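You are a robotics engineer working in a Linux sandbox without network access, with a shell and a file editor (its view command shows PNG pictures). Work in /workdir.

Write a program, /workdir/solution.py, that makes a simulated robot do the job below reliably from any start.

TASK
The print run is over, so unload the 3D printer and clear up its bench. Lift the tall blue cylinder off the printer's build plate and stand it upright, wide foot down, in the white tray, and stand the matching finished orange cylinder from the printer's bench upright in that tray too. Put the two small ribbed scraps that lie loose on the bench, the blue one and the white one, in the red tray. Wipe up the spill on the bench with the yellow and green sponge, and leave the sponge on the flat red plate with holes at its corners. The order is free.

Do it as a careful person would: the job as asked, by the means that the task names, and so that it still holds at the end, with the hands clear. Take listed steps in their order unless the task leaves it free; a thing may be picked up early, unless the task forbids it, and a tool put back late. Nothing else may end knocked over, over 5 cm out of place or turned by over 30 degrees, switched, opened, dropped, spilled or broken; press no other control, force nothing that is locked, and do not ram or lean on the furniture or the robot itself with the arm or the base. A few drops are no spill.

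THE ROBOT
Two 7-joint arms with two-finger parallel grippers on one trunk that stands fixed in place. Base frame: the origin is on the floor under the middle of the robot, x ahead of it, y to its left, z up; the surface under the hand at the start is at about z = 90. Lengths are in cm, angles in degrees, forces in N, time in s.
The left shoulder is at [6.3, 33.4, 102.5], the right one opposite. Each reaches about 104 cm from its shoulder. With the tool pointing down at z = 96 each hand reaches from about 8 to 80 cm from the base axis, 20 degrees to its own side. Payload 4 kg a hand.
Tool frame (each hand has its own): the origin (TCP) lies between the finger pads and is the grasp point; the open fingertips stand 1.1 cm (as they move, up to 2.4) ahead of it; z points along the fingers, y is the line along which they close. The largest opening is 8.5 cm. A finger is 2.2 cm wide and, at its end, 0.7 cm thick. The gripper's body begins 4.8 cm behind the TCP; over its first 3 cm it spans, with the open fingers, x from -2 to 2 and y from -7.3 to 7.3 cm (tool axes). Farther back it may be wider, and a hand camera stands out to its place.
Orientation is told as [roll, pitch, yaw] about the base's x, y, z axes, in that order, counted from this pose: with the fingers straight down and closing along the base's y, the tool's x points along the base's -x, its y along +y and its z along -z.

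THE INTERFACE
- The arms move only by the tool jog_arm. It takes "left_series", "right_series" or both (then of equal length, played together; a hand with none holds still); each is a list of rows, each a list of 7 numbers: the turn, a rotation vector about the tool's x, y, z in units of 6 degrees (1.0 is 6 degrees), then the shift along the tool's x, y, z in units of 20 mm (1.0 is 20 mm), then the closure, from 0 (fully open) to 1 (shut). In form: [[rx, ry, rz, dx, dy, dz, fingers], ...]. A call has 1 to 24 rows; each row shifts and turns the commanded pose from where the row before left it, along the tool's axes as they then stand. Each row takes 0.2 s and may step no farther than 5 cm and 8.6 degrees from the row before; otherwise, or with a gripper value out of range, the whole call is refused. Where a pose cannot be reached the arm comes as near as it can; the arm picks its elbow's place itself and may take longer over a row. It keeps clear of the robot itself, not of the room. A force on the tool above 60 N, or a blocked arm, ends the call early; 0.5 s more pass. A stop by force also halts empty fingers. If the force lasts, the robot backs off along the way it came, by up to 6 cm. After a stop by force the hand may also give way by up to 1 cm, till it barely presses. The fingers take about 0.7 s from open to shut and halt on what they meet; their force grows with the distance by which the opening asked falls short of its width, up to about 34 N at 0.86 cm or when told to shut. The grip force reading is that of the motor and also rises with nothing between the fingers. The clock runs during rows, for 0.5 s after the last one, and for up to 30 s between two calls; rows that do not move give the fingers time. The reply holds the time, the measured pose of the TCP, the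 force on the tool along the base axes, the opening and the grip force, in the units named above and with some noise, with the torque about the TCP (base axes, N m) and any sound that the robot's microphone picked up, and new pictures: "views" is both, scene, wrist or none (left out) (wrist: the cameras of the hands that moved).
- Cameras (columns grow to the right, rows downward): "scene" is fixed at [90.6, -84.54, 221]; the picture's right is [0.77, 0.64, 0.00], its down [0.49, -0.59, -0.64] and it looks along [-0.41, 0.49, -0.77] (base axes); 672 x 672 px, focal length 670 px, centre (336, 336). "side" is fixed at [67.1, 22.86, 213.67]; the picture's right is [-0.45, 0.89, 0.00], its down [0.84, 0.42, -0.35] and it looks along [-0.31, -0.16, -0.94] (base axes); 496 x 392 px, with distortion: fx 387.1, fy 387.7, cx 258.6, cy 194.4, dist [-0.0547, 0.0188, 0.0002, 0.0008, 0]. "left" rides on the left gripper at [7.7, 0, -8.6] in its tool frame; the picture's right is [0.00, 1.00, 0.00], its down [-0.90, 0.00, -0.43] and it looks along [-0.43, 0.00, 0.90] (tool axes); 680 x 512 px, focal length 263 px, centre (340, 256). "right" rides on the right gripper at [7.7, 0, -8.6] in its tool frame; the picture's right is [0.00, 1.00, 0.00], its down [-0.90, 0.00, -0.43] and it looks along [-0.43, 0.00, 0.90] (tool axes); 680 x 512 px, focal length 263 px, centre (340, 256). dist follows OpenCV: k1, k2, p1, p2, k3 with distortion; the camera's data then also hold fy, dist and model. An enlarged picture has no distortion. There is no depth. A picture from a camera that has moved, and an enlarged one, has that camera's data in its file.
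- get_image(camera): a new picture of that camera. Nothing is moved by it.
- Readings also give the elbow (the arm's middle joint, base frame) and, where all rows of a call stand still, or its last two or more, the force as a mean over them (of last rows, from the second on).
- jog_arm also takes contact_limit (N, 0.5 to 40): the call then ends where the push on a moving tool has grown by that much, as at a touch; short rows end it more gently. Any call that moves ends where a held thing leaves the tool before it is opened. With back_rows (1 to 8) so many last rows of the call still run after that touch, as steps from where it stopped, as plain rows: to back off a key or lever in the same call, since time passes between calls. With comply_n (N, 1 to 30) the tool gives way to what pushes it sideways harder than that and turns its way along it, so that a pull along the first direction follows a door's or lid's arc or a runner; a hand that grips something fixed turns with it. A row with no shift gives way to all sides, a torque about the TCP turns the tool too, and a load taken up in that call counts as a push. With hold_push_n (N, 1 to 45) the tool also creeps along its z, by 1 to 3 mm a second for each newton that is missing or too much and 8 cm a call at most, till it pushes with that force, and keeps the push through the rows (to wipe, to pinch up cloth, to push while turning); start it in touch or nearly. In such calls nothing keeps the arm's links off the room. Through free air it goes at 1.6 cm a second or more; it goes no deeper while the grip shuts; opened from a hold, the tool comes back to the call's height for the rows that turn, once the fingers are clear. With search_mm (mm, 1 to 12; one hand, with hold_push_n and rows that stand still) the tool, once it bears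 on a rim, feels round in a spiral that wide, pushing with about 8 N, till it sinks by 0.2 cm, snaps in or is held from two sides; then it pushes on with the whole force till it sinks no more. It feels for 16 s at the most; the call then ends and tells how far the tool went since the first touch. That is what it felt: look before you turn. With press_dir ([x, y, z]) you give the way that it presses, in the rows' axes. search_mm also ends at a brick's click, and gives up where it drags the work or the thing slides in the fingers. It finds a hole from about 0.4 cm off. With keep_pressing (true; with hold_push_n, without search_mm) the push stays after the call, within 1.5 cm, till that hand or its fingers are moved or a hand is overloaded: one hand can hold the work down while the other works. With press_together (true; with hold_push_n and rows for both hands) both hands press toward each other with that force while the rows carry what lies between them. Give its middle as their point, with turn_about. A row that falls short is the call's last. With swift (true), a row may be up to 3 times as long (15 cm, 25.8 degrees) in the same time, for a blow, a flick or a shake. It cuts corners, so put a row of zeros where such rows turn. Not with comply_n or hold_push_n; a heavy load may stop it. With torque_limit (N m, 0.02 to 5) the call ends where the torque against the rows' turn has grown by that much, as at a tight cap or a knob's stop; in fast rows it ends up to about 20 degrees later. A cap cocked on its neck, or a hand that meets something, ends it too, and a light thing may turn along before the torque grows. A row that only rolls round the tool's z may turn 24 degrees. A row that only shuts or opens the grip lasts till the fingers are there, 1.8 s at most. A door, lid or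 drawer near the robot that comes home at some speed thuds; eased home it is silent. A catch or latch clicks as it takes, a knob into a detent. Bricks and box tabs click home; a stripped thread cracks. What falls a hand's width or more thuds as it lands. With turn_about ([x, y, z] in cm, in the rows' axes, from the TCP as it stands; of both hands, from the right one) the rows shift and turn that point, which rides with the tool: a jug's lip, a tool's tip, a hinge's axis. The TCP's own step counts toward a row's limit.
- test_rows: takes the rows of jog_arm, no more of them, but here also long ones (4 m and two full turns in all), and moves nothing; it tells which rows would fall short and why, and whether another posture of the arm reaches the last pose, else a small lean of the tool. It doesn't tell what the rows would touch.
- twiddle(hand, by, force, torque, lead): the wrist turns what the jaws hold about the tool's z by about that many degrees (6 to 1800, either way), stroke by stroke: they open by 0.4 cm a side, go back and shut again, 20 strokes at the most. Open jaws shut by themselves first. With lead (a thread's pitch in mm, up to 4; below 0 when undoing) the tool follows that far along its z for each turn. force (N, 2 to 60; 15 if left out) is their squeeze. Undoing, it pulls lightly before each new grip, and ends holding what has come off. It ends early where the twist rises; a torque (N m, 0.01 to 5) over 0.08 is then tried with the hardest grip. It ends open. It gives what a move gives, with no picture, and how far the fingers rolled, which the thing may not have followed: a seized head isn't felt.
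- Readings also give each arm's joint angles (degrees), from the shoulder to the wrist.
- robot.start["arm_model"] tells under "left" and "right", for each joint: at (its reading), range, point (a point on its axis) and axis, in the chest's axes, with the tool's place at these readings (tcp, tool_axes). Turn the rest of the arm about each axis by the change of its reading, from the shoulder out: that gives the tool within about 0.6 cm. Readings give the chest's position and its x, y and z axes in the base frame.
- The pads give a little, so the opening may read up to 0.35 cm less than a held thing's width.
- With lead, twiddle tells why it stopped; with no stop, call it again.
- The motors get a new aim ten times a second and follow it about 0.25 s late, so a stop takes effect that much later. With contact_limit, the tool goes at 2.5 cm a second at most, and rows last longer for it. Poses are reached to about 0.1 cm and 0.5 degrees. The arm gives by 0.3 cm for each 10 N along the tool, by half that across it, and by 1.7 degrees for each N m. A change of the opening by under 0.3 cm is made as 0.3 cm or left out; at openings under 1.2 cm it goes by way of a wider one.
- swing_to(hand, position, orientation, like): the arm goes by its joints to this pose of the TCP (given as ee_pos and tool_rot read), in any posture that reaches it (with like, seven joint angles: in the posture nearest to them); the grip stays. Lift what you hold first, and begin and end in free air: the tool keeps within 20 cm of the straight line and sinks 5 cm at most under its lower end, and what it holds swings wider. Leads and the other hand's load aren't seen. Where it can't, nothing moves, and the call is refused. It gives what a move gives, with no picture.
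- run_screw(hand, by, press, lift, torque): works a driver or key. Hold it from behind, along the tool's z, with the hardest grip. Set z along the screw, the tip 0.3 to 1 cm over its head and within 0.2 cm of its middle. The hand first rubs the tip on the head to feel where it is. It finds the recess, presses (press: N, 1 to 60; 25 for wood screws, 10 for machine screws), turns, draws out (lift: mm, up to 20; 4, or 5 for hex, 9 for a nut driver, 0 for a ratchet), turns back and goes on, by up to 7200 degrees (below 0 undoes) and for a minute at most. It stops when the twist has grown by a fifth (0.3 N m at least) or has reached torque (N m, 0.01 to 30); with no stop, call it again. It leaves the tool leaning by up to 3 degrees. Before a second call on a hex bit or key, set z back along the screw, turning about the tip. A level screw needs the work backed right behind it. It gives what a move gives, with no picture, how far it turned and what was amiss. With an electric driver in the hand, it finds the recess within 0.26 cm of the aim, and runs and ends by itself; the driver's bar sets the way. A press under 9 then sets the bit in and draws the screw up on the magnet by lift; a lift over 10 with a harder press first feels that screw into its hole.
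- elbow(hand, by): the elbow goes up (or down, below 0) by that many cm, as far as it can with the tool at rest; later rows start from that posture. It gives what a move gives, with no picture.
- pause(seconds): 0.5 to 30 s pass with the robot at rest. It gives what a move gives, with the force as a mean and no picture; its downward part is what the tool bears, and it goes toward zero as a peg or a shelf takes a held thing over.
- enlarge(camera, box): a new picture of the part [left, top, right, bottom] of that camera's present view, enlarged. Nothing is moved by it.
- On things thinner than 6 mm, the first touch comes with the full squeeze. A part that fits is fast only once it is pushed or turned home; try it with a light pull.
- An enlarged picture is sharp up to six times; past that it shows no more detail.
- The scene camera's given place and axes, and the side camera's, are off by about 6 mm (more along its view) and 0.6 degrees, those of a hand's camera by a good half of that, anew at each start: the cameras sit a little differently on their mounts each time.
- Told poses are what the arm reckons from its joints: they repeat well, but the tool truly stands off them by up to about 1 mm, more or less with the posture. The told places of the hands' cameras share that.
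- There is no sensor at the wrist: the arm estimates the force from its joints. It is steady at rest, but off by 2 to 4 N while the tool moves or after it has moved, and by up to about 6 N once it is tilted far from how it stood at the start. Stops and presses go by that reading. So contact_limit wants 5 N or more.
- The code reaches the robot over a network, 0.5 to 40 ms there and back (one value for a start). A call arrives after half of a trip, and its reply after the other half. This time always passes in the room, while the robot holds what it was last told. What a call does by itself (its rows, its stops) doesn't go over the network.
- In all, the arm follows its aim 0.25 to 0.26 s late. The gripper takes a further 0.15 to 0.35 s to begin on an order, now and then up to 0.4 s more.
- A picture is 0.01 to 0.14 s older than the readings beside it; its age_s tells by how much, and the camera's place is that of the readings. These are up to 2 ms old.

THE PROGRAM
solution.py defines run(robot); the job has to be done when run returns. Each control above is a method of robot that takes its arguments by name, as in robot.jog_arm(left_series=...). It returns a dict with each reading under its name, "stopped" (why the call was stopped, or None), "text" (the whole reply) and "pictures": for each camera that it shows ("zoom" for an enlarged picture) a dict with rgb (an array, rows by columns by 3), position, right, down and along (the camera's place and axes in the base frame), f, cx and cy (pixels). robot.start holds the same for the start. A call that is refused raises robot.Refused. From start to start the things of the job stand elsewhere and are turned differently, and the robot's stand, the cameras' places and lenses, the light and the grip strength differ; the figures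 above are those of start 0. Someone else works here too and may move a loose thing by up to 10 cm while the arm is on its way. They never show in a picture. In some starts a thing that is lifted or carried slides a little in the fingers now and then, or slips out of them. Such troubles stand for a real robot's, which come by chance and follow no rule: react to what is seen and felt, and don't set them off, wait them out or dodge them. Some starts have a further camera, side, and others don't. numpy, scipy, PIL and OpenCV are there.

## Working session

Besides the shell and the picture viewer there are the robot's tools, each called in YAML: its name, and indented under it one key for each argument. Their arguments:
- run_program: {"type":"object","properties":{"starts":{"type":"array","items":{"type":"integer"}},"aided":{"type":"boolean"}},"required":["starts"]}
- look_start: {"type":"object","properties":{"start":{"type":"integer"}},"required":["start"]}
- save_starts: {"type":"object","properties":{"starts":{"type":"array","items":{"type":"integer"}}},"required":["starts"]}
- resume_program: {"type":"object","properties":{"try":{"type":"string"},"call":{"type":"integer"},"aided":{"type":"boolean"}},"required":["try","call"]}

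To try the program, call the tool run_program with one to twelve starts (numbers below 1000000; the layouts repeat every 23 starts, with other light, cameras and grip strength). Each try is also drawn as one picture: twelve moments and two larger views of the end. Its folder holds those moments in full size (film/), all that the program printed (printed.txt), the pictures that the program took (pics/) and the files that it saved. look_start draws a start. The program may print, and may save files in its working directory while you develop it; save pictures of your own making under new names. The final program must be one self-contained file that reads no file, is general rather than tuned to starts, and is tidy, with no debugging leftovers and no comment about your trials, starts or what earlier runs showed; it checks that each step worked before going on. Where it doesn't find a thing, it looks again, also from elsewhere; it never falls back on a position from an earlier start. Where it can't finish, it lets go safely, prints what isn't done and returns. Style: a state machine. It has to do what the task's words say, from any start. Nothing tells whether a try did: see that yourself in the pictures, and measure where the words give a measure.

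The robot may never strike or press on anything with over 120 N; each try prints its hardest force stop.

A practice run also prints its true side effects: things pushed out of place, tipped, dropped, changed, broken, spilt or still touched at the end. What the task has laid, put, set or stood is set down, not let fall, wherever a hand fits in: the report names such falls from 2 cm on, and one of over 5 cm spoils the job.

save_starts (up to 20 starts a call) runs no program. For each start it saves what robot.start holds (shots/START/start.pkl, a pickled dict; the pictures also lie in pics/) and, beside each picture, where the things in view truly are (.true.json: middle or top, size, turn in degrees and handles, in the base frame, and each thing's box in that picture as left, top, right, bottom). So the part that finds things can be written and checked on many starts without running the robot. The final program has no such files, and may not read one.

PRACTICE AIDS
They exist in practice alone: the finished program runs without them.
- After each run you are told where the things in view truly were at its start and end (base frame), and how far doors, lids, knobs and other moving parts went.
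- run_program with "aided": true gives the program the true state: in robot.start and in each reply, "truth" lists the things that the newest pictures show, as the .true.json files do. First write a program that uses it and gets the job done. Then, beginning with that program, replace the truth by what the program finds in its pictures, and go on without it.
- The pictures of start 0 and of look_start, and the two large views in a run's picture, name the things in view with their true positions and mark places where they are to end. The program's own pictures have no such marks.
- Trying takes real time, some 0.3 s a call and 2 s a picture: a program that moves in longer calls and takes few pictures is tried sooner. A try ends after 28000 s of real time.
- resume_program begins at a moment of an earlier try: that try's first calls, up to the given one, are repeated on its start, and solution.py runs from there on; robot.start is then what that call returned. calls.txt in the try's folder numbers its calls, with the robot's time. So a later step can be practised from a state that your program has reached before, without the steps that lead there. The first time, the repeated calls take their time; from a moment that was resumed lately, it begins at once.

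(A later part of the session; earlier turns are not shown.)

```bash
cd /workdir && cat src/4_arm.py src/5_plans.py
```

```text
# ---------------------------------------------------------------------------- the arms

UPPER_ARM, FOREARM, WRIST_TO_TCP = 42.08, 31.43, 30.95
BENCH_TOP = Block(np.array([60.0, 0.0]), 0, (50, 200), 0, BENCH)
MAST = Block(np.zeros(2), 0, (0, 0), 0, 200, 6)


@dataclass(eq=False)
class Plan:
    """A pose for the tool, the straight way in to it, and the opening of the fingers there."""
    pose: Pose
    way_in: np.ndarray
    opening: float
    cost: float

    @property
    def hover(self):
        return self.pose.shifted(-self.way_in)

    def resembles(self, other):
        near = np.linalg.norm(self.pose.origin - other.pose.origin) < 3.5
        return near and angle_between(self.pose.axes, other.pose.axes) < 25


def pinched(thing, tool):
    """The thing in the tool's frame as closing fingers leave it: square to the pads and midway between them."""
    pose = tool.inverse() @ thing.pose
    up = pose.axes[:, 2]
    pose = Pose(np.zeros(3), Rotation.from_rotvec(np.cross(up, unit(up * (1, 0, 1)))).as_matrix()) @ pose
    return Thing(thing.name, pose.shifted(pose.origin * (0, -1, 0)))


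def ways_between(start, end, passable):
    """Passable chains of stances: first the plain ones that rise over things, then ones found by search."""
    top = max(start[2], end[2])
    lifts = sorted(itertools.product((0, 3, 6, 10, 15, 21), (0, 7, -7, 14)), key=lambda p: p[0] + abs(p[1]) / 2)
    plain = [[]] + [[np.array([stance[0] - back, stance[1], top + rise, *stance[3:]]) for stance in (start, end)]
                    for rise, back in lifts]
    chains = ([start, *vias, end] for vias in plain)
    yield from itertools.islice((chain for chain in chains if passable(*chain)), 2)
    dice = np.random.default_rng(0)
    while (chain := search_way(start, end, passable, dice)) is not None:
        short = [chain[0]]
        while len(chain) > 1:
            skip = next(i for i in range(len(chain) - 1, 0, -1) if i == 1 or passable(chain[0], chain[i]))
            chain = chain[skip:]
            short.append(chain[0])
        yield short


def search_way(start, end, passable, dice):
    """Grow a tree of passable steps from either end till the two can be joined."""
    weights = np.array([1, 1, 1, 0.25, 0.35, 0.35])
    trees = [[[start]], [[end]]]

    def nearest(tree, stance):
        return min(tree, key=lambda branch: np.linalg.norm((branch[-1] - stance) * weights))
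    for turn in range(400):
        target = start + dice.uniform(-0.1, 1.1, 6) * (end - start) + dice.normal((0, 0, 6, 0, 0, 0), (10, 10, 6, 35, 18, 18))
        branch = nearest(trees[turn % 2], target)
        step = (target - branch[-1]) * min(1, dice.uniform(4, 20) / np.linalg.norm((target - branch[-1]) * weights))
        if passable(branch[-1], branch[-1] + step):
            branch = branch + [branch[-1] + step]
            trees[turn % 2].append(branch)
            other = nearest(trees[1 - turn % 2], branch[-1])
            if passable(branch[-1], other[-1]):
                return (branch + other[::-1])[::-1 if turn % 2 else 1]
    return None


class Arm:
    """One arm: its readings, its moves and its camera."""

    def __init__(self, robot, hand):
        self.robot, self.hand, self.side = robot, hand, SIDE[hand]
        self.shoulder = np.add(robot.start["chest position"], robot.start["arm_model"][hand]["point"][1])
        self.closure = 0.0
        self.held = None
        self.way_out, self.failures = [], []
        self.mount = None
        self.read(robot.start)

    def read(self, reply):
        turn = Rotation.from_euler("xyz", reply[self.hand + "_tool_rot"], degrees=True)
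        self.tool = Pose(np.array(reply[self.hand + "_ee_pos"], float), turn.as_matrix() @ FINGERS_DOWN)
        self.width = reply[self.hand + "_width"]
        self.joints = reply[self.hand + "_joint angles"]
        self.elbow = np.array(reply[self.hand + "_elbow"], float)

    def look(self):
        picture = self.robot.get_image(camera=self.hand)["pictures"][self.hand]
        return View(picture, self.tool, self.width, self.mount)

    def load(self):
        """The held thing where it is now."""
        return Thing(self.held.name, self.tool @ self.held.pose)

    def take_load(self, thing):
        self.held = Thing(thing.name, self.tool.inverse() @ thing.pose)

    def cloud(self, opening=None):
        hand = hand_cloud(round(self.width if opening is None else opening, 1))
        return hand if self.held is None else np.vstack([hand, self.held.skin()])

    def blocks(self):
        """The arm as an obstacle for the other one."""
        joints = [self.shoulder - 15 * UP, self.elbow, self.wrist(self.tool), self.tool.outward((0, 0, -5))]
        beads = np.vstack([np.linspace(a, b, 5) for a, b in zip(joints, joints[1:])])
        return [Block(bead, 0, (0, 0), bead[2] - 9, bead[2] + 9, 9) for bead in beads]

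    # -- postures

    @staticmethod
    def wrist(pose):
        return pose.outward((0, 0, -WRIST_TO_TCP))

    def highest_elbow(self, pose):
        reach = self.wrist(pose) - self.shoulder
        span = np.linalg.norm(reach)
        along = min((UPPER_ARM ** 2 - FOREARM ** 2 + span ** 2) / (2 * span), UPPER_ARM)
        upward = unit(UP * span ** 2 - reach[2] * reach)
        return self.shoulder + along * reach / span + np.sqrt(UPPER_ARM ** 2 - along ** 2) * upward

    def slack(self, pose):
        """By how many degrees the joints keep off their limits in this pose, with the elbow up."""
        wrist = self.wrist(pose)
        reach = wrist - self.shoulder
        span = np.linalg.norm(reach)
        off_trunk = max(wrist[0] - 7, self.side * wrist[1] - 45)
        stretch = 6 * min(span - 27, UPPER_ARM + FOREARM - 1.5 - span, off_trunk)
        if stretch < -6:
            return stretch
        normal = heading(bearing(reach) + 90)
        forearm = unit(wrist - self.highest_elbow(pose))
        hinge = unit(np.cross(forearm, pose.axes[:, 2]))
        bend, roll, twist = np.degrees(np.arccos(np.clip(
            [forearm @ pose.axes[:, 2], hinge @ normal, -hinge @ pose.axes[:, 1]], -1, 1)))
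        return min(stretch, 2 * (115 - bend), bend - 15, 168 - roll, 168 - twist)

    def stance(self, pose):
        """A pose as [x, y, z, twist, lean x, lean y]. The twist counts from where the last joint runs out."""
        pointing = pose.axes[:, 2]
        lean = np.degrees(np.arccos(np.clip(-pointing[2], -1, 1))) * unit(pointing[:2])
        yaw = bearing(-(tip_over(lean).T @ pose.axes)[:, 0])
        return np.array([*pose.origin, (yaw - bearing(self.wrist(pose) - self.shoulder)) % 360, *lean])

    def present_stance(self):
        stance = self.stance(self.tool)
        stance[3] += 360 * round((180 - self.side * self.joints[6] - stance[3]) / 360)
        return stance

    def pose_of(self, stance):
        wrist = self.wrist(Pose(stance[:3], attitude(0, stance[4:])))
        return Pose(stance[:3], attitude(stance[3] + bearing(wrist - self.shoulder), stance[4:]))

    # -- planning

    def ranked(self, plans, blocks, least, plenty):
        """The plans that the arm can follow with `least` room or more, the best first."""
        heap = [(plan.cost, number, 0, plan) for number, plan in enumerate(plans)]
        heapq.heapify(heap)
        twist = self.stance(self.tool)[3]
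        while heap:
            cost, number, checks, plan = heapq.heappop(heap)
            if checks == 0:
                slack = min(self.slack(plan.pose), self.slack(plan.hover))
                if slack > 0:
                    cost += max(0, 25 - slack) / 25 + self.effort(self.stance(plan.hover)[3] - twist)
                    cost += 3 * sum(plan.resembles(failure) for failure in self.failures)
                    heapq.heappush(heap, (cost, number, 1, plan))
            elif checks == 1:
                room = self.room(plan, blocks, least, plenty)
                if room >= least:
                    heapq.heappush(heap, (cost + 4 * (plenty - room) / plenty, number, 2, plan))
            else:
                yield replace(plan, cost=cost)

    def effort(self, twist):
        """The cost of twisting the hand so far; a level hand would turn its load upside down by it."""
        if self.held is None:
            return abs(twist) / 300
        return abs(twist) / 120 + 20 * (abs(twist) > 100 and self.tool.axes[2, 2] > -0.5)

    def imagined(self, plan, thing):
        """This arm as it would be after taking the thing by that plan."""
        arm = copy.copy(self)
        arm.tool, arm.held, arm.width = plan.hover, pinched(thing, plan.pose), 3.0
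        return arm

    def room(self, plan, blocks, least, plenty):
        cloud = self.cloud(plan.opening)
        points = plan.pose.outward(cloud)
        if points[cloud[:, 2] < -6, 2].min() < BENCH + 0.8:
            return -1
        room = clearance(points, blocks, plenty)
        if room < least:
            return room
        shares = np.linspace(0, 1, 2 + int(np.linalg.norm(plan.way_in) / 1.5))[1:]
        return min(room, clearance(points - shares[:, None, None] * plan.way_in, blocks, plenty).min())

    def sweep(self, start, end):
        """The poses, a row apart, from one stance to another."""
        count = int(max(np.linalg.norm(end[:3] - start[:3]) / 3.3, np.abs(end - start)[3:].max() / 7)) + 1
        while True:
            poses = [self.pose_of(stance) for stance in np.linspace(start, end, count + 1)]
            turn = max(angle_between(a.axes, b.axes) for a, b in zip(poses, poses[1:]))
            if turn < 7.5 or count > 150:
                return poses
            count = int(count * turn / 7) + 1

    def route(self, goal, blocks, onward=(), margin=2.5):
        """Poses that lead to the goal clear of everything, with the onward poses then in reach; or None."""
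        start, end, cloud = self.present_stance(), self.stance(goal), self.cloud()
        blocks = blocks + [BENCH_TOP]
        ends = [(pose.origin, clearance(pose.outward(cloud), blocks, margin)) for pose in (self.tool, goal)]
        least_slack = min(0, self.slack(self.tool) - 2)

        def passable(*stances):
            for poses in (self.sweep(a, b) for a, b in zip(stances, stances[1:])):
                if any(self.slack(pose) < least_slack for pose in poses):
                    return False
                points = np.array([pose.outward(cloud) for pose in poses])
                origins = np.array([pose.origin for pose in poses])
                wanted = np.min([room + 0.15 * np.linalg.norm(origins - origin, axis=1) for origin, room in ends], 0)
                wanted = np.minimum(wanted, margin) - 0.15
                points = np.concatenate([points, (points[1:] + points[:-1]) / 2])
                if np.any(clearance(points, blocks, margin) < np.r_[wanted, np.minimum(wanted[1:], wanted[:-1]) - 0.1]):
                    return False
            return True

        for stances in itertools.islice(ways_between(start, end, passable), 4):
            poses = [pose for a, b in zip(stances, stances[1:]) for pose in self.sweep(a, b)[1:]]
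            if self.reaches(poses, onward):
                return poses
        return None

    def reaches(self, poses, onward):
        picked = [*poses[::-1][::len(poses) // 22 + 1][::-1], *onward]
        try:
            reply = self.robot.test_rows(**{self.hand + "_series": self.rows(picked)})
        except self.robot.Refused:
            return True
        return "fall short" not in reply["text"]

    # -- moving

    def rows(self, poses):
        return [[*map(float, turn_between(a.axes, b.axes) / 6), *map(float, a.inward(b.origin) / 2), self.closure]
                for a, b in zip([self.tool, *poses], poses)]

    def jog(self, rows, **options):
        """Play the rows; gives the reason if they were stopped."""
        try:
            reply = self.robot.jog_arm(**{self.hand + "_series": rows}, **options)
        except self.robot.Refused as refusal:
            raise Setback(f"the move was refused: {refusal}") from refusal
        self.read(reply)
        return reply["stopped"]

    def follow(self, poses, **options):
        for first in range(0, len(poses), 24):
            part = poses[first:first + 24]
            stopped = self.jog(self.rows(part), **options)
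            if stopped:
                return stopped
            if np.linalg.norm(self.tool.origin - part[-1].origin) > 1.0 \
                    or angle_between(self.tool.axes, part[-1].axes) > 3:
                return "the arm fell short"
        return None

    def line(self, goal, step):
        shift, turn = goal.origin - self.tool.origin, turn_between(self.tool.axes, goal.axes)
        count = int(max(np.linalg.norm(shift) / step, np.linalg.norm(turn) / 5)) + 1
        return [Pose(self.tool.origin + share * shift,
                     self.tool.axes @ Rotation.from_rotvec(share * turn, degrees=True).as_matrix())
                for share in np.arange(1, count + 1) / count]

    def move(self, poses, **options):
        stopped = self.follow(poses, **options)
        if stopped:
            raise Setback(stopped)

    def travel(self, poses):
        """Move through free air with the elbow kept up; a level hand lets it sag soonest."""
        count = 8 if min(self.wrist(pose)[2] for pose in poses) < 118 else 24
        for first in range(0, len(poses), count):
            self.raise_elbow()
            self.move(poses[first:first + count])
        self.raise_elbow()

    @property
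    def sag(self):
        return float(self.highest_elbow(self.tool)[2] - self.elbow[2])

    def raise_elbow(self):
        if self.sag > 4:
            with suppress(self.robot.Refused):
                self.read(self.robot.elbow(hand=self.hand, by=min(self.sag, 20)))
        if self.sag > 15 and self.elbow[2] < BENCH + 20:
            raise Setback("the elbow hangs too low to go on")

    @property
    def twisted(self):
        """Whether the shoulder's first and third joints have wound up against each other."""
        return not -65 < self.joints[0] + self.joints[2] < 112

    @property
    def regular(self):
        """Whether the upper arm leans toward the hand, and the wrist is bent the usual way."""
        return self.joints[1] > 0 and abs(self.joints[2]) < 60 and self.joints[5] > 20

    def threshold(self, pose):
        """A pose with the fingers down from which the hand gets to this level one by hardly more than tipping up."""
        outward = heading(bearing(self.wrist(pose) - self.shoulder))
        x, y, _ = self.shoulder + 38 * outward
        return self.pose_of(np.array([x, y, 122, np.clip(self.stance(pose)[3], 25, 335), 0, 0]))

    def untwist(self, ahead=0):
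        """With the fingers down, swing to the plain posture, the first joint so many degrees ahead inward."""
        reach = self.wrist(self.tool) - self.shoulder
        tilt = 90 - np.degrees(np.arcsin((self.highest_elbow(self.tool) - self.shoulder)[2] / UPPER_ARM))
        like = [ahead - self.side * bearing(reach), float(tilt), ahead, self.joints[3], 0,
                180 - float(tilt) - self.joints[3], self.side * (180 - float(self.present_stance()[3]))]
        turn = Rotation.from_matrix(self.tool.axes @ FINGERS_DOWN).as_euler("xyz", degrees=True)
        with suppress(self.robot.Refused):
            self.read(self.robot.swing_to(hand=self.hand, position=self.tool.origin.tolist(),
                                          orientation=turn.tolist(), like=like))

    def slide(self, goal, step=1.5, **options):
        self.move(self.line(goal, step), **options)

    def feel(self, goal, step, force):
        """Move gently toward the goal till something is touched; gives the way that is left."""
        stopped = self.follow(self.line(goal, step), contact_limit=force)
        if stopped and "as much as was asked" not in stopped:
            raise Setback(stopped)
        return float(np.linalg.norm(goal.origin - self.tool.origin))

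    def fingers(self, opening):
        closure = float(np.clip(1 - opening / FULLY_OPEN, 0, 1))
        if abs(closure - self.closure) > 0.01:
            self.closure = closure
            self.jog([[0.0] * 6 + [closure]] * 2)

    def back_out(self):
        """Leave a tight place by the way that was noted on going in."""
        while self.way_out:
            self.slide(self.way_out[0])
            self.way_out.pop(0)


# ---------------------------------------------------------------------------- ways to look, grasp, wipe and set down

CAMERA_IN_TOOL = np.array([7.7, 0.0, -8.6])
SPONGE_SQUEEZED, SPONGE_LET_GO, CYLINDER_LET_GO = 4.9, 7.6, 6.0


def landmarks(thing):
    """A few points of a thing that a view of it should show."""
    if thing.name == SPILL:
        return thing.outline
    if thing.name in CYLINDERS:
        return thing.pose.outward([3 * UP, CYLINDER_HEIGHT * UP])
    length, width, height = SIZE[thing.name]
    return thing.pose.outward(lattice((-0.5, 0, 0.5), (-0.5, 0, 0.5), [1]) * (length, width, height))


def hidden_share(camera, points, blocks):
    """The share of the points that the blocks hide from a camera."""
    lines = points[:, None] + np.linspace(0.1, 1, 36)[:, None] ** 2 * (camera - points)[:, None]
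    return float(np.mean(clearance(lines, blocks, 1) < 0.1))


def viewpoints(arm, points, distance, blocks, pitches=(0, 18, -15, 35)):
    """Poses from which the camera shows the points above the fingers, with little in between."""
    target = points.mean(0)
    sight = unit((-0.02 if arm.held else -0.14, 0, 1))
    for yaw, pitch, roll in itertools.product(range(0, 360, 20), pitches, (0, 20, -20)):
        axes = attitude(yaw, pitch * heading(yaw) + roll * heading(yaw + 90))
        camera = target - distance * axes @ sight
        pose = Pose(camera - axes @ CAMERA_IN_TOOL, axes)
        hidden = hidden_share(camera, points, blocks)
        way = np.linalg.norm(pose.origin - arm.tool.origin)
        yield Plan(pose, np.zeros(3), arm.width, 8 * hidden + (abs(pitch - pitches[0]) + abs(roll)) / 25 + way / 100)


def distinct_plans(plans, count):
    """The first few plans that differ from each other in the tool's attitude."""
    kept = []
    for plan in itertools.islice(plans, 40):
        if all(angle_between(plan.pose.axes, other.pose.axes) > 12 for other in kept):
            kept.append(plan)
        if len(kept) == count:
            break
    return kept


def scrap_grasps(scrap):
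    """Pinch the scrap low with the fingertips, leaning away from whatever stands near."""
    for yaw, pitch in itertools.product(range(0, 360, 10), (0, 10, -10, 20, -20, 30, -30)):
        closing, axes = heading(yaw + 90), attitude(yaw, pitch * heading(yaw))
        across = (scrap.outline - scrap.pose.origin) @ closing
        width = max(float(np.ptp(across)), 2.0)
        pad = lattice(np.linspace(-1, 1, 9), [0], fingertip(2.0) - np.linspace(0, 1, 5)) @ axes.T
        bite = pad[pad[:, 2] < pad[:, 2].min() + 0.7].mean(0)
        origin = scrap.pose.origin + closing * (across.min() + across.max()) / 2 - bite
        origin[2] = scrap.pose.origin[2] + 0.17 - pad[:, 2].min()
        askew = abs((yaw - scrap.yaw + 90) % 180 - 90)
        cost = abs(pitch) / 15 + min(askew, 110 - askew) / 70
        for spare, offset in itertools.product((1.0, 0.7, 0.45), (0, 0.4, -0.4)):
            for way_in in (7 * axes[:, 2], -7 * UP) if pitch else (-7 * UP,):
                yield Plan(Pose(origin + offset * heading(yaw), axes), way_in, width + 2 * spare,
                           cost + 2.5 * (1 - spare) + 1.5 * abs(offset))


def scrap_presses(scrap, way):
    """Set the shut fingertips on top of the scrap, to draw it that way."""
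    tips = lattice((-1, 0, 1), (-0.6, 0, 0.6), [fingertip(0)])
    for yaw, pitch, roll in itertools.product(range(0, 360, 15), (0, 12, -12, 24, -24), (0, 12, -12, 24, -24)):
        axes = attitude(yaw, pitch * heading(yaw) + roll * heading(yaw + 90))
        turned = tips @ axes.T
        lowest = turned[turned[:, 2] < turned[:, 2].min() + 0.05].mean(0)
        for offset, way_in in itertools.product((0, 0.35, 0.7, 1.0), (5 * axes[:, 2], -5 * UP)):
            top = scrap.pose.outward(SIZE[scrap.name][2] * UP) + offset * unit(way)
            yield Plan(Pose(top - lowest, axes), way_in, 0.0, abs(pitch) / 30 + abs(roll) / 16 + 3 * offset ** 2)


def sponge_grasps(sponge):
    """Take the sponge by its long sides, from straight above if the arm can."""
    for half_turn, pitch, roll in itertools.product((0, 180), (0, 12, -12, 24, -24), (0, 8, -8, 15, -15)):
        axes = attitude(sponge.yaw + half_turn, pitch * heading(sponge.yaw) + roll * heading(sponge.yaw + 90))
        for offset, opening in itertools.product((0, 1, -1, 2, -2), (FULLY_OPEN, 7.6, 7.0)):
            pose = Pose(sponge.pose.outward((offset, 0, 2.0 + abs(roll) / 50)) - axes[:, 2], axes)
            cost = 0.6 * abs(offset) + 0.5 * (FULLY_OPEN - opening) + abs(pitch) / 10 + abs(roll) / 5
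            yield Plan(pose, 9 * axes[:, 2], opening, cost)


def standing_cylinder_grasps(cylinder):
    """Take the stem from above."""
    for yaw, pitch, opening in itertools.product(range(0, 360, 15), (0, 12, -12), (7.5, 6.0, 5.0)):
        axes = attitude(yaw, pitch * heading(yaw))
        pose = Pose(cylinder.pose.outward((CYLINDER_HEIGHT - 3.0) * UP), axes)
        yield Plan(pose, -9.5 * UP, opening, abs(pitch) / 10 + 0.5 * (7.5 - opening))


def printer_grasps(cylinder, printer):
    """Reach in level under the gantry, camera below, and take the stem from the side."""
    for yaw, slant, inside in itertools.product(range(-24, 25, 2), (0, 0.5, 1), (-5.5, 0, 4, 8, 10)):
        depth = max(cylinder.pose.origin[0] - (printer.pose.origin[0] + PRINTER_FRONT + inside), 7)
        axes = attitude(yaw, 86 * heading(yaw))
        pose = Pose(cylinder.pose.origin + 10.5 * UP - 0.3 * heading(yaw), axes)
        way_in = heading(slant * yaw)
        yield Plan(pose, way_in * depth / way_in[0], 7.0, abs(yaw) / 20 + 0.3 * (1 - slant) + (inside + 5.5) / 6)


def fallen_cylinder_grasps(cylinder):
    """Take the stem with the fingers leaning toward the foot, so that less of a turn stands it up."""
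    stem = bearing(cylinder.pose.axes[:, 2])
    for half_turn, pitch, height, opening in itertools.product((0, 180), (45, 30, 15, 0), (10.5, 9.0), (6.5, 5.2)):
        axes = attitude(stem + half_turn, -pitch * heading(stem))
        origin = cylinder.pose.outward(height * UP) - 0.8 * axes[:, 2]
        lowest = (hand_cloud(3.0) @ axes.T)[:, 2].min()
        origin[2] = max(origin[2], BENCH + TRAY_FLOOR + 0.1 - lowest)
        yield Plan(Pose(origin, axes), -8 * UP, opening, (45 - pitch) / 30 + 0.3 * (10.5 - height) + 0.4 * (6.5 - opening))


def scrap_set_downs(held, places, opening):
    """Any attitude will do, as long as the scrap is let go just over one of the places, each (point, cost)."""
    cloud = np.vstack([held.skin(), hand_cloud(2.0)])
    for yaw, pitch in itertools.product(range(0, 360, 20), (0, 15, -15, 30, -30)):
        axes = attitude(yaw, pitch * heading(yaw))
        lowest = axes @ held.middle * (1, 1, 0) + ((cloud @ axes.T)[:, 2].min() - 0.2) * UP
        tilt = np.degrees(np.arccos(min(1, (axes @ held.pose.axes)[2, 2])))
        for point, cost in places:
            yield Plan(Pose(point - lowest, axes), -4.1 * UP, opening, cost + tilt / 40 + abs(pitch) / 60)


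def upright_set_downs(held, places, rise, opening):
    """Tool poses that stand the held thing at one of the places, each given as (origin, yaw, cost)."""
    back = held.pose.inverse()
    for origin, yaw, cost in places:
        yield Plan(Pose(origin, spin(yaw)) @ back, -rise * UP, opening, cost)


def tray_places(tray, other):
    """Places for a cylinder, toward an end of the white tray and well away from the other cylinder."""
    for x, y in itertools.product((5.5, -5.5, 4.0, -4.0, 6.3, -6.3, 2, -2), (0, 1.5, -1.5)):
        origin = tray.pose.outward((x, y, TRAY_FLOOR))
        if all(np.linalg.norm((origin - thing.pose.origin)[:2]) > 7.5 for thing in other):
            for yaw in range(0, 360, 10):
                yield origin, yaw, 0.3 * abs(abs(x) - 5.5) + 0.2 * abs(y)


def wiping_lanes(arm, stain, blocks):
    """Straight strokes across the sponge's width that sweep over all of the stain: [(from, to), ...]."""
    length, width, _ = SIZE[SPONGE]
    back, cloud = arm.held.pose.inverse(), arm.cloud()
    cloud = cloud[cloud[:, 2] > -9.5]
    middle, now = stain.mean(0), arm.present_stance()[3]
    best = (np.inf, [])
    for yaw in range(0, 360, 15):
        frame = Pose(middle, spin(yaw))
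        local = frame.inward(stain)
        steps = np.arange(local[:, 1].min() - 2, local[:, 1].max() + 2.1, 0.5)
        lanes = []
        for offset in np.arange(local[:, 0].min() + 1, local[:, 0].max() + 0.5, 1.0) if np.ptp(local[:, 0]) > 2 else (0, 1.5, -1.5):
            poses = [Pose(frame.outward((offset, step, 0)), frame.axes) @ back for step in steps]
            if min(arm.slack(poses[0]), arm.slack(poses[-1])) < 4:
                continue
            free = clearance(np.array([pose.outward(cloud) for pose in poses]), blocks, 1) > 0.7
            runs, count = ndimage.label(free)
            if count:
                run = np.flatnonzero(runs == np.bincount(runs)[1:].argmax() + 1)
                rubbed = (np.abs(local[:, 1:2] - steps[run]) < width / 2).sum(1) * 0.5
                rubbed *= np.clip(length / 2 - np.abs(local[:, 0] - offset), 0, 1)
                lanes.append((rubbed, (poses[run[0]], poses[run[-1]])))
        wanting, chosen = np.full(len(stain), 4.0), []
        while lanes and len(chosen) < 4:
            rubbed, ends = max(lanes, key=lambda lane: np.minimum(lane[0], wanting).sum())
            if np.minimum(rubbed, wanting).sum() < 1:
                break
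            wanting, chosen = np.maximum(wanting - rubbed, 0), chosen + [ends]
        if chosen:
            cost = 20 * np.mean(wanting ** 2) + 0.2 * len(chosen) + abs(arm.stance(chosen[0][0])[3] - now) / 300
            best = min(best, (cost, chosen), key=lambda pair: pair[0])
    return best[1]
```

```bash
cd /workdir && cat src/3_finders.py
```

```text
# ---------------------------------------------------------------------------- finding things

def fallen_cylinder(name, x, y, yaw, z=BENCH, slope=None):
    """A cylinder on its side, with its foot at (x, y) and its stem toward `yaw`."""
    if slope is None:
        slope = -np.degrees(np.arctan2(FOOT_RADIUS - STEM_RADIUS, CYLINDER_HEIGHT - CYLINDER_PROFILE[1][0]))
    axes = spin(yaw) @ Rotation.from_euler("y", 90 - slope, degrees=True).as_matrix()
    return Thing(name, Pose(np.array([x, y, z + FOOT_RADIUS]), axes))


class Patches:
    """The patches of one colour in some views, against which silhouettes are matched."""

    def __init__(self, views, colour, hidden_by=()):
        self.layers = []
        for view in views:
            known = view.clear & ~grow(view.silhouette(hidden_by), 3)
            mask = grow(view.colour(colour), 1 if colour == "blue" else 0) & known
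            self.layers.append((view, mask, known, (2 * blur(mask, 1.0) - 1) * known))

    def hearts(self, z, least, most):
        """The places at level z where the colour fills a circle with a radius in that range."""
        for view, mask, _, _ in self.layers:
            for outline in blobs(mask, 40):
                patch = cv2.fillPoly(np.zeros(view.shape, np.uint8), [outline], 1)
                inside = cv2.distanceTransform(np.pad(patch, 1), cv2.DIST_L2, 3)[1:-1, 1:-1]
                pixels = np.argwhere(inside > 0.5 * inside.max())
                points = view.onto(pixels[:, ::-1], z)
                scales = view.scale(points)
                radii = inside[tuple(pixels.T)] / scales * (scales > 0.7 * scales.max())
                if least < radii.max() < most:
                    yield points[radii > 0.9 * radii.max()].mean(0)

    def showing(self, thing):
        """The layers in which the thing is in sight."""
        silhouettes = [layer[0].silhouette(thing.parts()) for layer in self.layers]
        return [layer for layer, silhouette in zip(self.layers, silhouettes)
                if (silhouette & layer[1]).sum() > max(0.1 * silhouette.sum(), 0.3 * (silhouette & layer[2]).sum(), 15)]

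    @staticmethod
    def overlap(thing, layers):
        parts = thing.parts()
        return sum(weights[view.silhouette(parts)].sum() for view, _, _, weights in layers)

    def fit(self, make, start, steps):
        layers = self.showing(make(*start))
        if not layers:
            return make(*start)
        for scale in (1.0, 0.4):
            start = optimise(lambda q: self.overlap(make(*q), layers), np.array(start), np.array(steps) * scale)
        return make(*start)

    def quality(self, thing, least_seen=0.55):
        """From 0 to 1: how well the colour fills the thing's silhouette and stops at its edge."""
        marks = []
        for view, mask, known, _ in self.showing(thing):
            parts = thing.parts()
            silhouette = view.silhouette(parts)
            whole = area(cv2.convexHull(np.vstack(view.hulls(parts)))[:, 0]) if len(parts) == 1 else \
                sum(area(hull) for hull in view.hulls(parts)) * 0.85
            seen = (silhouette & known).sum()
            if seen > least_seen * whole:
                near = grow(silhouette, min(1.5 * view.scale(thing.middle), 20))
                marks.append((mask & silhouette).sum() / (seen + (mask & near & ~silhouette).sum()))
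        return float(np.mean(sorted(marks)[-2:])) if marks else 0.0


def distinct(points, apart):
    kept = []
    for point in points:
        if all(np.linalg.norm(point - other) > apart for other in kept):
            kept.append(point)
    return kept


def best_match(patches, candidates, good_enough, least_seen=0.55):
    marked = [(patches.quality(thing, least_seen), thing) for thing in candidates]
    mark, thing = max(marked, key=lambda pair: pair[0], default=(0, None))
    LOG.append(mark)
    return thing if mark > good_enough else None

LOG=[]

def find_box(name, views, bench):
    """The red tray, the plate or the sponge."""
    hiding = {PLATE: (RED_TRAY, SPONGE)}.get(name, ())
    patches = Patches(views, COLOUR_OF[name], [part for thing in bench.known(*hiding) for part in thing.parts()])
    _, width, height = SIZE[name]
    for last in bench.known(name, *((SPONGE,) if name == PLATE else ())):
        floor = bench.floor_at(last.middle, name)
        refitted = patches.fit(lambda x, y, turn: flat_thing(name, x, y, 10 * turn, floor),
                               (*last.pose.origin[:2], last.yaw / 10), (0.6, 0.6, 0.4))
        if moved(last, refitted) < 3 and best_match(patches, [refitted], *{PLATE: (0.68, 0.2)}.get(name, (0.8, 0.35))):
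            return refitted
    candidates = []
    for heart in distinct(patches.hearts(BENCH + height, 0.1 * width if name == PLATE else 0.33 * width, 0.8 * width), 3):
        if not bench.in_work_area(heart):
            continue
        floor = bench.floor_at(heart, name)

        def make(x, y, turn):
            return flat_thing(name, x, y, 10 * turn, floor)
        layers = patches.showing(make(*heart[:2], 0)) or patches.layers
        turn = max(np.arange(0, 18, 1.5), key=lambda turn: patches.overlap(make(*heart[:2], turn), layers))
        for quarter in (0, 9) if name == RED_TRAY else (0,):
            candidates.append(patches.fit(make, (*heart[:2], turn + quarter), (1.5, 1.5, 1.0)))
    return best_match(patches, candidates, 0.72)


def find_cylinder(name, views, bench):
    patches = Patches(views, COLOUR_OF[name])
    standing, fallen = [], []
    for last in bench.known(name):
        floor = bench.floor_at(last.middle, name)
        refitted = patches.fit(lambda x, y: flat_thing(name, x, y, 0, floor), last.pose.origin[:2], (0.6, 0.6))
        if moved(last, refitted) < 5 and best_match(patches, [refitted], 0.8, least_seen=0.4):
            return refitted
    for level in (BENCH, BUILD_PLATE):
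        for heart in distinct(patches.hearts(level + 2, 1.4, 4.5), 3):
            floor = bench.floor_at(heart, name)
            if abs(floor - level) > 3 or (level == BENCH and not bench.in_work_area(heart)):
                continue
            standing.append(patches.fit(lambda x, y: flat_thing(name, x, y, 0, floor), heart[:2], (1.2, 1.2)))
            fallen.append((heart, floor))
    if any(patches.quality(thing, least_seen=0.2) > 0.72 for thing in standing):
        return best_match(patches, standing, 0.72)
    candidates = []
    for heart, floor in fallen:
        def make(x, y, turn):
            return fallen_cylinder(name, x, y, 10 * turn, floor)
        starts = [(*(heart - 2 * heading(10 * turn))[:2], turn) for turn in range(0, 36, 2)]
        start = max(starts, key=lambda q: patches.overlap(make(*q), patches.layers))
        candidates.append(patches.fit(make, start, (1.2, 1.2, 1.0)))
    return best_match(patches, candidates, 0.65)


def rim_points(inset):
    """Points along the four sides of the white tray, so far inside its outer edge."""
    length, width, height = SIZE[WHITE_TRAY]
    along = np.linspace(-1, 1, 14)
    x, y = length / 2 - inset, width / 2 - inset
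    return np.array([lattice(along * (length / 2 - 2), [side * y], [height]) for side in (1, -1)]
                    + [lattice([side * x], along * (width / 2 - 2), [height]) for side in (1, -1)])


def find_white_tray(views, bench):
    """The white tray shows by its rim, a pale line with darker walls and shadow on both sides."""
    height = SIZE[WHITE_TRAY][2]
    grid = map_points(BENCH + height)
    pale = [np.minimum(view.grey, 1.5) * (view.saturation < 0.25) for view in views]
    ridges, seen = np.zeros(grid.shape[:2], np.float32), np.zeros(grid.shape[:2], np.float32)
    for view, image in zip(views, pale):
        flat, clear = view.sample(image, grid), view.sees(grid)
        ridge = cv2.morphologyEx(flat, cv2.MORPH_TOPHAT, disc(2)) * (flat > 0.6)
        ridges += np.minimum(ridge, 0.15) * clear
        seen += clear
    ridges = blur(ridges / np.maximum(seen, 1), 0.8) * bench.in_work_area(grid)
    peaks = []
    for yaw in range(0, 180, 4):
        kernel = np.zeros((61, 61), np.float32)
        corners = lattice((-1, 1), (-1, 1), [0])[[0, 1, 3, 2]] * (np.array(SIZE[WHITE_TRAY]) - TRAY_RIM) / 2
        cv2.polylines(kernel, [np.round((corners @ spin(yaw).T)[:, 1::-1] * 32 + 480).astype(np.int32)], True, 1.0, shift=4)
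        response = cv2.filter2D(ridges, -1, kernel / kernel.sum(), borderType=cv2.BORDER_CONSTANT)
        row, column = np.unravel_index(response.argmax(), response.shape)
        peaks.append((response.max(), MAP_X[row], MAP_Y[column], yaw / 10))
    bands = np.array([rim_points(inset) for inset in (-0.3, TRAY_RIM / 2, TRAY_RIM + 0.3)])

    def ridge_along_rim(q, steps):
        points = flat_thing(WHITE_TRAY, q[0], q[1], 10 * q[2]).pose.outward(bands).reshape(3, -1, 3)
        total = count = 0
        for view, image, clear in steps:
            outer, rim, inner = view.sample(image, points)
            weight = (view.sample(clear, points).min(0) > 0.99) * view.scale(points[1])
            total, count = total + weight * np.clip(2 * rim - outer - inner, -0.3, 0.6), count + weight
        return total.reshape(4, -1), count.reshape(4, -1)

    layers = [(view, image.astype(np.float32), view.clear.astype(np.float32)) for view, image in zip(views, pale)]
    q = optimise(lambda q: ridge_along_rim(q, layers)[0].sum(), np.array(max(peaks)[1:]), (0.3, 0.3, 0.15))
    total, count = ridge_along_rim(q, layers)
    in_sight, on_rim = count > 0, total > 0.06 * count
    LOG.append((round(max(peaks)[0],3),in_sight.mean().round(2), (on_rim.sum() / max(in_sight.sum(),1)).round(2), on_rim.sum(1)))
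    if in_sight.mean() < 0.5 or on_rim.sum() < 0.7 * in_sight.sum() or np.sort(on_rim.sum(1))[1] < 4:
        return None
    return flat_thing(WHITE_TRAY, q[0], q[1], 10 * q[2])


def grown_outline(outline, by):
    spokes = outline - outline.mean(0)
    return outline + by * spokes / np.maximum(np.linalg.norm(spokes, axis=1, keepdims=True), 1e-6)


def local_ground(image, size):
    """The median of an image, with values from 0 to 1, over a window around each pixel."""
    coarse = np.clip(image * 255, 0, 255).astype(np.uint8)
    return cv2.medianBlur(coarse, int(np.clip(size, 15, 151)) | 1).astype(np.float32) / 255


def tray_floor(view, tray, inset):
    """The pixels that show the tray's floor, short of a strip along the walls."""
    length, width, height = SIZE[tray.name]
    corners = lattice((-1, 1), (-1, 1), [0]) * (length / 2 - inset, width / 2 - inset, 0)
    mouth = lattice((-1, 1), (-1, 1), [1]) * (length / 2 - TRAY_RIM, width / 2 - TRAY_RIM, height)
    return view.silhouette([tray.pose.outward(corners + 0.8 * UP)]) & view.silhouette([tray.pose.outward(mouth)])


def white_patches(view, bench):
    """White plastic is a little bluer than the bench; in the white tray its ribs give it away."""
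    scale = view.bench_scale
    pale = (view.saturation < 0.27) & (view.value > 0.3) & view.clear
    blueness = 0.5 + (view.rgb[..., 2] - view.rgb[..., 0]) / (view.grey + 0.05)
    bench_like = pale & (view.value > 0.6) & (np.abs(blueness - 0.5) < 0.15)
    filled = blur(blueness * bench_like, scale) / np.maximum(blur(bench_like, scale), 1e-3)
    ground = local_ground(np.where(bench_like, blueness, filled), 6 * scale)
    mask = (blur(blueness, max(0.8, 0.08 * scale)) > ground + 0.03) & ~grow(view.saturation > 0.4, 0.35 * scale)
    for tray in bench.known(WHITE_TRAY):
        rough = np.abs(view.grey / 2 - local_ground(view.grey / 2, 5 * scale)) > 0.06
        mask = np.where(view.silhouette(tray.parts()), rough & tray_floor(view, tray, 2.2), mask)
    for tray in bench.known(RED_TRAY):
        mask |= tray_floor(view, tray, TRAY_WALL) & ~grow(view.colour("blue"), 0.3 * scale)
    mask = cv2.morphologyEx((mask & pale).astype(np.uint8), cv2.MORPH_CLOSE, disc(0.2 * scale))
    return cv2.morphologyEx(mask, cv2.MORPH_OPEN, disc(0.2 * scale)) > 0


def blue_patches(view):
    """Blue plastic, with the gaps closed that glare leaves between its ribs."""
    return cv2.morphologyEx(view.colour("blue").astype(np.uint8), cv2.MORPH_CLOSE, disc(0.22 * view.bench_scale)) > 0


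def find_scrap(name, views, bench):
    """The scrap, with its outline from the view that shows it best. Glare can make the blue one look white."""
    marked = scrap_like(name, views, bench, pale=False) if name == BLUE_SCRAP else []
    if not marked:
        marked = [(mark, scrap) for mark, scrap in scrap_like(name, views, bench, pale=True)
                  if any(moved(blue, scrap) < 1.3 for blue in bench.known(BLUE_SCRAP)) == (name == BLUE_SCRAP)]
    LOG.append([(round(m,1),t.middle[:2].round(),round(area(t.outline),1)) for m,t in marked])
    return max(marked, key=lambda pair: pair[0], default=(0, None))[1]


def scrap_like(name, views, bench, pale):
    """All pale or all blue patches of a scrap's size, each as (mark, scrap)."""
    marked = []
    for view in views:
        mask = white_patches(view, bench) if pale else blue_patches(view)
        accounted = grow(view.silhouette([part for thing in bench.known(*PARTS) if thing.name != name
                                          for part in thing.parts()]), 4)
        for pixels in blobs(mask, 15):
            floor = bench.floor_at(view.onto(pixels.mean(0), BENCH + 0.5), name)
            outline = view.onto(cv2.convexHull(pixels)[:, 0], floor + 0.5)
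            (x, y), sides, yaw = cv2.minAreaRect(outline[:, :2].astype(np.float32))
            scrap = flat_thing(name, x, y, yaw + 90 * (sides[1] > sides[0]), floor)
            if not (bench.in_work_area(scrap.middle) and 1.0 < area(outline) < 9 and max(sides) < 4.6):
                continue
            patch = cv2.fillPoly(np.zeros(view.shape, np.uint8), [pixels], 1) > 0
            scale = view.scale(scrap.middle)
            around = grow(patch, min(1.3 * scale, 30)) & ~grow(patch, min(0.4 * scale, 10))
            if not view.sees(grown_outline(outline, 0.3)).all():
                continue
            plain = (((view.saturation < 0.2) & (view.value > 0.5) & ~mask) | accounted)[around & view.clear].mean()
            red, green, _ = view.rgb[patch].mean(0)
            white = (view.saturation[patch] < 0.27).mean() > 0.8 and (red < green + 0.01 or floor > BENCH)
            ribbed = view.grey[patch].std() > 0.04 * view.grey[patch].mean()
            whole = area(outline) > 2.2 and min(sides) > 1.3 and patch.sum() > 0.75 * area(cv2.convexHull(pixels)[:, 0])
            if pale and not (white and ribbed and whole and plain > 0.9):
                continue
            scrap.outline = outline
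            marked.append((np.log(scale) + plain - 1.5 * abs(np.log(area(outline) / 4.8)), scrap))
    return marked


def find_spill(views, bench):
    """A smooth amber patch that lies flat on the bench."""
    marked = []
    for view in views:
        for pixels in blobs(view.colour("amber"), 60):
            outline = view.onto(cv2.convexHull(pixels)[:, 0], BENCH)
            core = cv2.erode(cv2.fillPoly(np.zeros(view.shape, np.uint8), [pixels], 1), disc(3)) > 0
            if not (bench.in_work_area(outline).all() and 10 < area(outline) < 200 and core.any()):
                continue
            hue, saturation, value = (np.median(channel[core]) for channel in (view.hue, view.saturation, view.value))
            grain = np.median(np.abs(blur(view.grey, 1) - blur(view.grey, 3))[core]) / value
            if 26 < hue < 38 and 0.36 < saturation < 0.68 and value > 0.62 and grain < 0.014:
                spill = flat_thing(SPILL, *outline.mean(0)[:2])
                spill.outline = outline
                marked.append((area(outline) * view.scale(spill.middle) ** 0.25, spill))
    return max(marked, key=lambda pair: pair[0], default=(0, None))[1]


def find_printer(views):
    """The printer shows by its green button, with an orange one beside it and a red one beyond and below."""
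    marked = []
    for view in views:
        for pixels in blobs(view.colour("green"), 20):
            button = view.onto(cv2.convexHull(pixels)[:, 0], PRINT_BUTTON[2]).mean(0)
            for _ in range(3):
                rays = view.rays(cv2.convexHull(pixels)[:, 0])
                face = view.camera.origin + rays * (button[0] - view.camera.origin[0]) / np.maximum(rays[:, :1], 1e-3)
                button = view.onto(view.project((face.min(0) + face.max(0)) / 2), PRINT_BUTTON[2])
            _, width, height = np.ptp(face, axis=0)
            if not (1.9 < width < 3.6 and 1.2 < height < 3.2 and view.sees(face).all()):
                continue
            spots = lattice([0], (-0.8, 0, 0.8), (-0.55, 0.55))
            warm = (view.hue > -15) & (view.hue < 32) & (view.saturation > 0.4) & (view.value > 0.2)
            heat, stop = (view.sample(warm, button + spots + at).mean() for at in ((0, -3.2, 0), (0, -6.4, -2.8)))
            LOG.append(np.round([width,height,heat,stop],2))
            if heat > 0.5 and stop > 0.5:
                marked.append((view.scale(button), flat_thing(PRINTER, *(button - PRINT_BUTTON)[:2], 0, 0)))
    return max(marked, key=lambda pair: pair[0], default=(0, None))[1]


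def find_in_hand(view, thing):
    """Where a held thing is now: it can only slide between the pads and swivel about their axis."""
    in_tool = view.tool.inverse() @ thing.pose

    def make(x, z, turn):
        slip = Pose(np.array([x, 0, z]), Rotation.from_euler("y", 10 * turn, degrees=True).as_matrix())
        return Thing(thing.name, view.tool @ slip @ in_tool)
    glossy_tip = [thing.pose.outward(ring(1.8, CYLINDER_HEIGHT - 0.4))] if thing.name in CYLINDERS else []
    patches = Patches([view], COLOUR_OF[thing.name], glossy_tip)
    fitted = patches.fit(make, (0, 0, 0), (0.5, 0.5, 0.4))
    before, after = (patches.quality(guess, least_seen=0.1) for guess in (thing, fitted))
    LOG.append((before,after))
    if after < 0.55:
        return None
    return fitted if after > before + 0.08 else thing


def find_litter(view, tray, apart_from):
    """Blocks around whatever lies in the red tray, apart from the given scraps."""
    scale = float(view.scale(tray.middle))
    ribs = blur(np.abs(blur(view.grey, 0.6) - blur(view.grey, 0.15 * scale)), 0.2 * scale)
    mask = cv2.morphologyEx((ribs > 0.019 * blur(view.grey, 1.5 * scale)).astype(np.uint8), cv2.MORPH_CLOSE, disc(0.3 * scale))
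    mask = (cv2.erode(mask, disc(0.25 * scale)) > 0) & tray_floor(view, tray, 1.6) & view.clear
    mask &= ~grow(view.silhouette([scrap.outline for scrap in apart_from]), 0.35 * scale)
    mask = cv2.morphologyEx(mask.astype(np.uint8), cv2.MORPH_OPEN, disc(0.25 * scale))
    outlines = [view.onto(pixels, BENCH + 1) for pixels in blobs(mask)]
    return [block_around(outline, BENCH + 1.5) for outline in outlines if 0.8 < area(outline) < 30]


def block_around(points, top):
    (x, y), sides, yaw = cv2.minAreaRect(points[:, :2].astype(np.float32))
    return Block(np.array([x, y]), yaw, np.array(sides) / 2, BENCH, top, 0.2)


def spill_remains(view, spill):
    """The points of the spill's place that are still stained, and the share of the place that was seen."""
    outline = grown_outline(spill.outline, 2.0)
    points = points_within(outline, 0.4)
    warmth = blur((view.rgb[..., 0] - view.rgb[..., 2]) / (view.grey + 0.05), 1.5)
    around = grown_outline(spill.outline, 3.0)
    usual = np.median(view.sample(warmth, np.vstack([around, points])))
    amber = (view.hue > 18) & (view.hue < 45) & (view.saturation < 0.7) & (view.value > 0.5)
    stained = cv2.morphologyEx((amber & (warmth > min(usual, 0.05) + 0.07)).astype(np.uint8), cv2.MORPH_OPEN, disc(2))
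    seen = view.sees(points)
    LOG.append(np.percentile(view.sample(warmth, points)[seen]-usual,[50,90,99,100]) if seen.any() else None)
    return points[seen & (view.sample(stained, points) > 0.5)], view.sees(points_within(spill.outline, 0.4)).mean()


def points_within(outline, step):
    polygon = cv2.convexHull(outline[:, :2].astype(np.float32))
    low, high = outline.min(0), outline.max(0)
    grid = lattice(np.arange(low[0], high[0] + step, step), np.arange(low[1], high[1] + step, step), [BENCH])
    return grid[[cv2.pointPolygonTest(polygon, (x, y), False) >= 0 for x, y, _ in grid]]


class Bench:
    """What is known about the bench and the things on it."""

    def __init__(self):
        self.things = {}
        self.bare = np.zeros((len(MAP_X), len(MAP_Y)), bool)
        self.strange = np.zeros_like(self.bare)
        self.clutter, self.litter = [], []

    def known(self, *names):
        return [self.things[name] for name in names if name in self.things]

    def in_work_area(self, points):
        front = self.things[PRINTER].pose.origin[0] + PRINTER_FRONT if PRINTER in self.things else 55
        return (points[..., 0] > MAP_X[0]) & (points[..., 0] < front + 2)

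    def floor_at(self, point, name):
        """The height at which the named thing would rest at that place."""
        for printer in self.known(PRINTER):
            if name in CYLINDERS and np.abs(point - printer.pose.origin)[:2].max() < 10:
                return BUILD_PLATE
        for under in self.known(*TRAYS, PLATE) if name not in (*TRAYS, PLATE) else ():
            if under.depth_in(point) > 0:
                return BENCH + (SIZE[PLATE][2] if under.name == PLATE else TRAY_FLOOR)
        return BENCH

    def find(self, name, views):
        if name == PRINTER:
            return find_printer(views)
        if name == WHITE_TRAY:
            return find_white_tray(views, self)
        if name == SPILL:
            return find_spill(views, self)
        return (find_cylinder if name in CYLINDERS else find_scrap if name in SCRAPS else find_box)(name, views, self)

    def locate(self, name, views):
        """Look for a thing in the views and note where it is."""
        thing = self.find(name, views)
        if thing is not None:
            self.things[name] = thing
        return thing

    def note_moves(self, view, but):
        """Take in bulky things that this view shows to be somewhere else than they were."""
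        for old in self.known(RED_TRAY, SPONGE, PLATE, WHITE_TRAY, *CYLINDERS):
            in_sight = view.sees(old.middle[None])[0] and view.scale(old.middle) > 5
            if old.name not in but and in_sight and self.in_work_area(old.middle):
                new = self.find(old.name, [view])
                if new is not None and 1.5 < np.linalg.norm(new.middle - old.middle) < 16:
                    self.things[old.name] = new

    def note_ground(self, view):
        """Map where the bench is bare, and put blocks around things that are no part of the job."""
        grid = map_points(BENCH)
        parts = [part for thing in self.known(*PARTS) for part in thing.parts()]
        accounted = grow(view.silhouette(parts + [spill.outline for spill in self.known(SPILL)]), 7)
        plain = (view.saturation < 0.2) & (view.value > 0.5)
        steep = np.linalg.norm(grid - view.camera.origin, axis=-1) < 1.8 * (view.camera.origin[2] - BENCH)
        seen = view.sees(grid) & steep & (view.sample(accounted, grid) < 0.5)
        self.bare |= seen & (view.sample(plain, grid) > 0.5)
        self.strange |= seen & (view.sample(plain, grid) <= 0.5)
        left = self.strange & ~self.bare & self.in_work_area(grid + (4, 0, 0))
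        for thing in self.known(PRINTER, *TRAYS, PLATE):
            left &= clearance(grid[..., None, :], thing.blocks()) > 2.5
        left = cv2.morphologyEx(left.astype(np.uint8), cv2.MORPH_OPEN, disc(1))
        outlines = [grid[pixels[:, 1], pixels[:, 0]] for pixels in blobs(left, 6)]
        on_bench = grow(self.bare, 2)
        self.clutter = [block_around(outline, BENCH + 6.5) for outline, pixels in zip(outlines, blobs(left, 6))
                        if area(outline) < 150 and on_bench[pixels[:, 1], pixels[:, 0]].mean() > 0.3]

    def blocks(self, *but):
        """Everything that is in the way, apart from the named things."""
        blocks = [block for thing in self.things.values() if thing.name not in but for block in thing.blocks()]
        own = [thing.pose.origin for thing in self.known(*but)]
        clutter = [block for block in self.clutter if all(block.distance(point + 0.5 * UP) > 0 for point in own)]
        return blocks + clutter + self.litter

    def ways_into_the_open(self, scrap):
        """Shifts that slide the scrap over the bench, those with the most room around them first."""
        blocks, marked = self.blocks(scrap.name), []
        for way in 7 * ring(1, 0, 24):
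            track = scrap.middle + np.linspace(0.2, 1, 9)[:, None] * way
            rooms = clearance(track[:, None], blocks, 7)
            on_bench = self.bare[np.abs(MAP_X - track[-1, 0]).argmin(), np.abs(MAP_Y - track[-1, 1]).argmin()]
            if rooms.min() > 1.4 and on_bench:
                marked.append((rooms.sum(), way))
        return [way for _, way in sorted(marked, key=lambda pair: -pair[0])]

    def bare_spots(self, radius):
        """Places on the bench with nothing on them within that radius."""
        free = cv2.erode(cv2.morphologyEx(self.bare.astype(np.uint8), cv2.MORPH_CLOSE, disc(1)), disc(2 * radius))
        spots = map_points(BENCH)[::6, ::6][free[::6, ::6] > 0]
        spots = spots[self.in_work_area(spots + (radius + 2, 0, 0))]
        covers = [block_around(thing.parts()[0], BENCH + 1) for thing in self.known(*TRAYS, PLATE)]
        covers += [block_around(spill.outline, BENCH + 1) for spill in self.known(SPILL)]
        return spots[clearance(spots[:, None], self.blocks() + covers, radius + 1) > radius]
```

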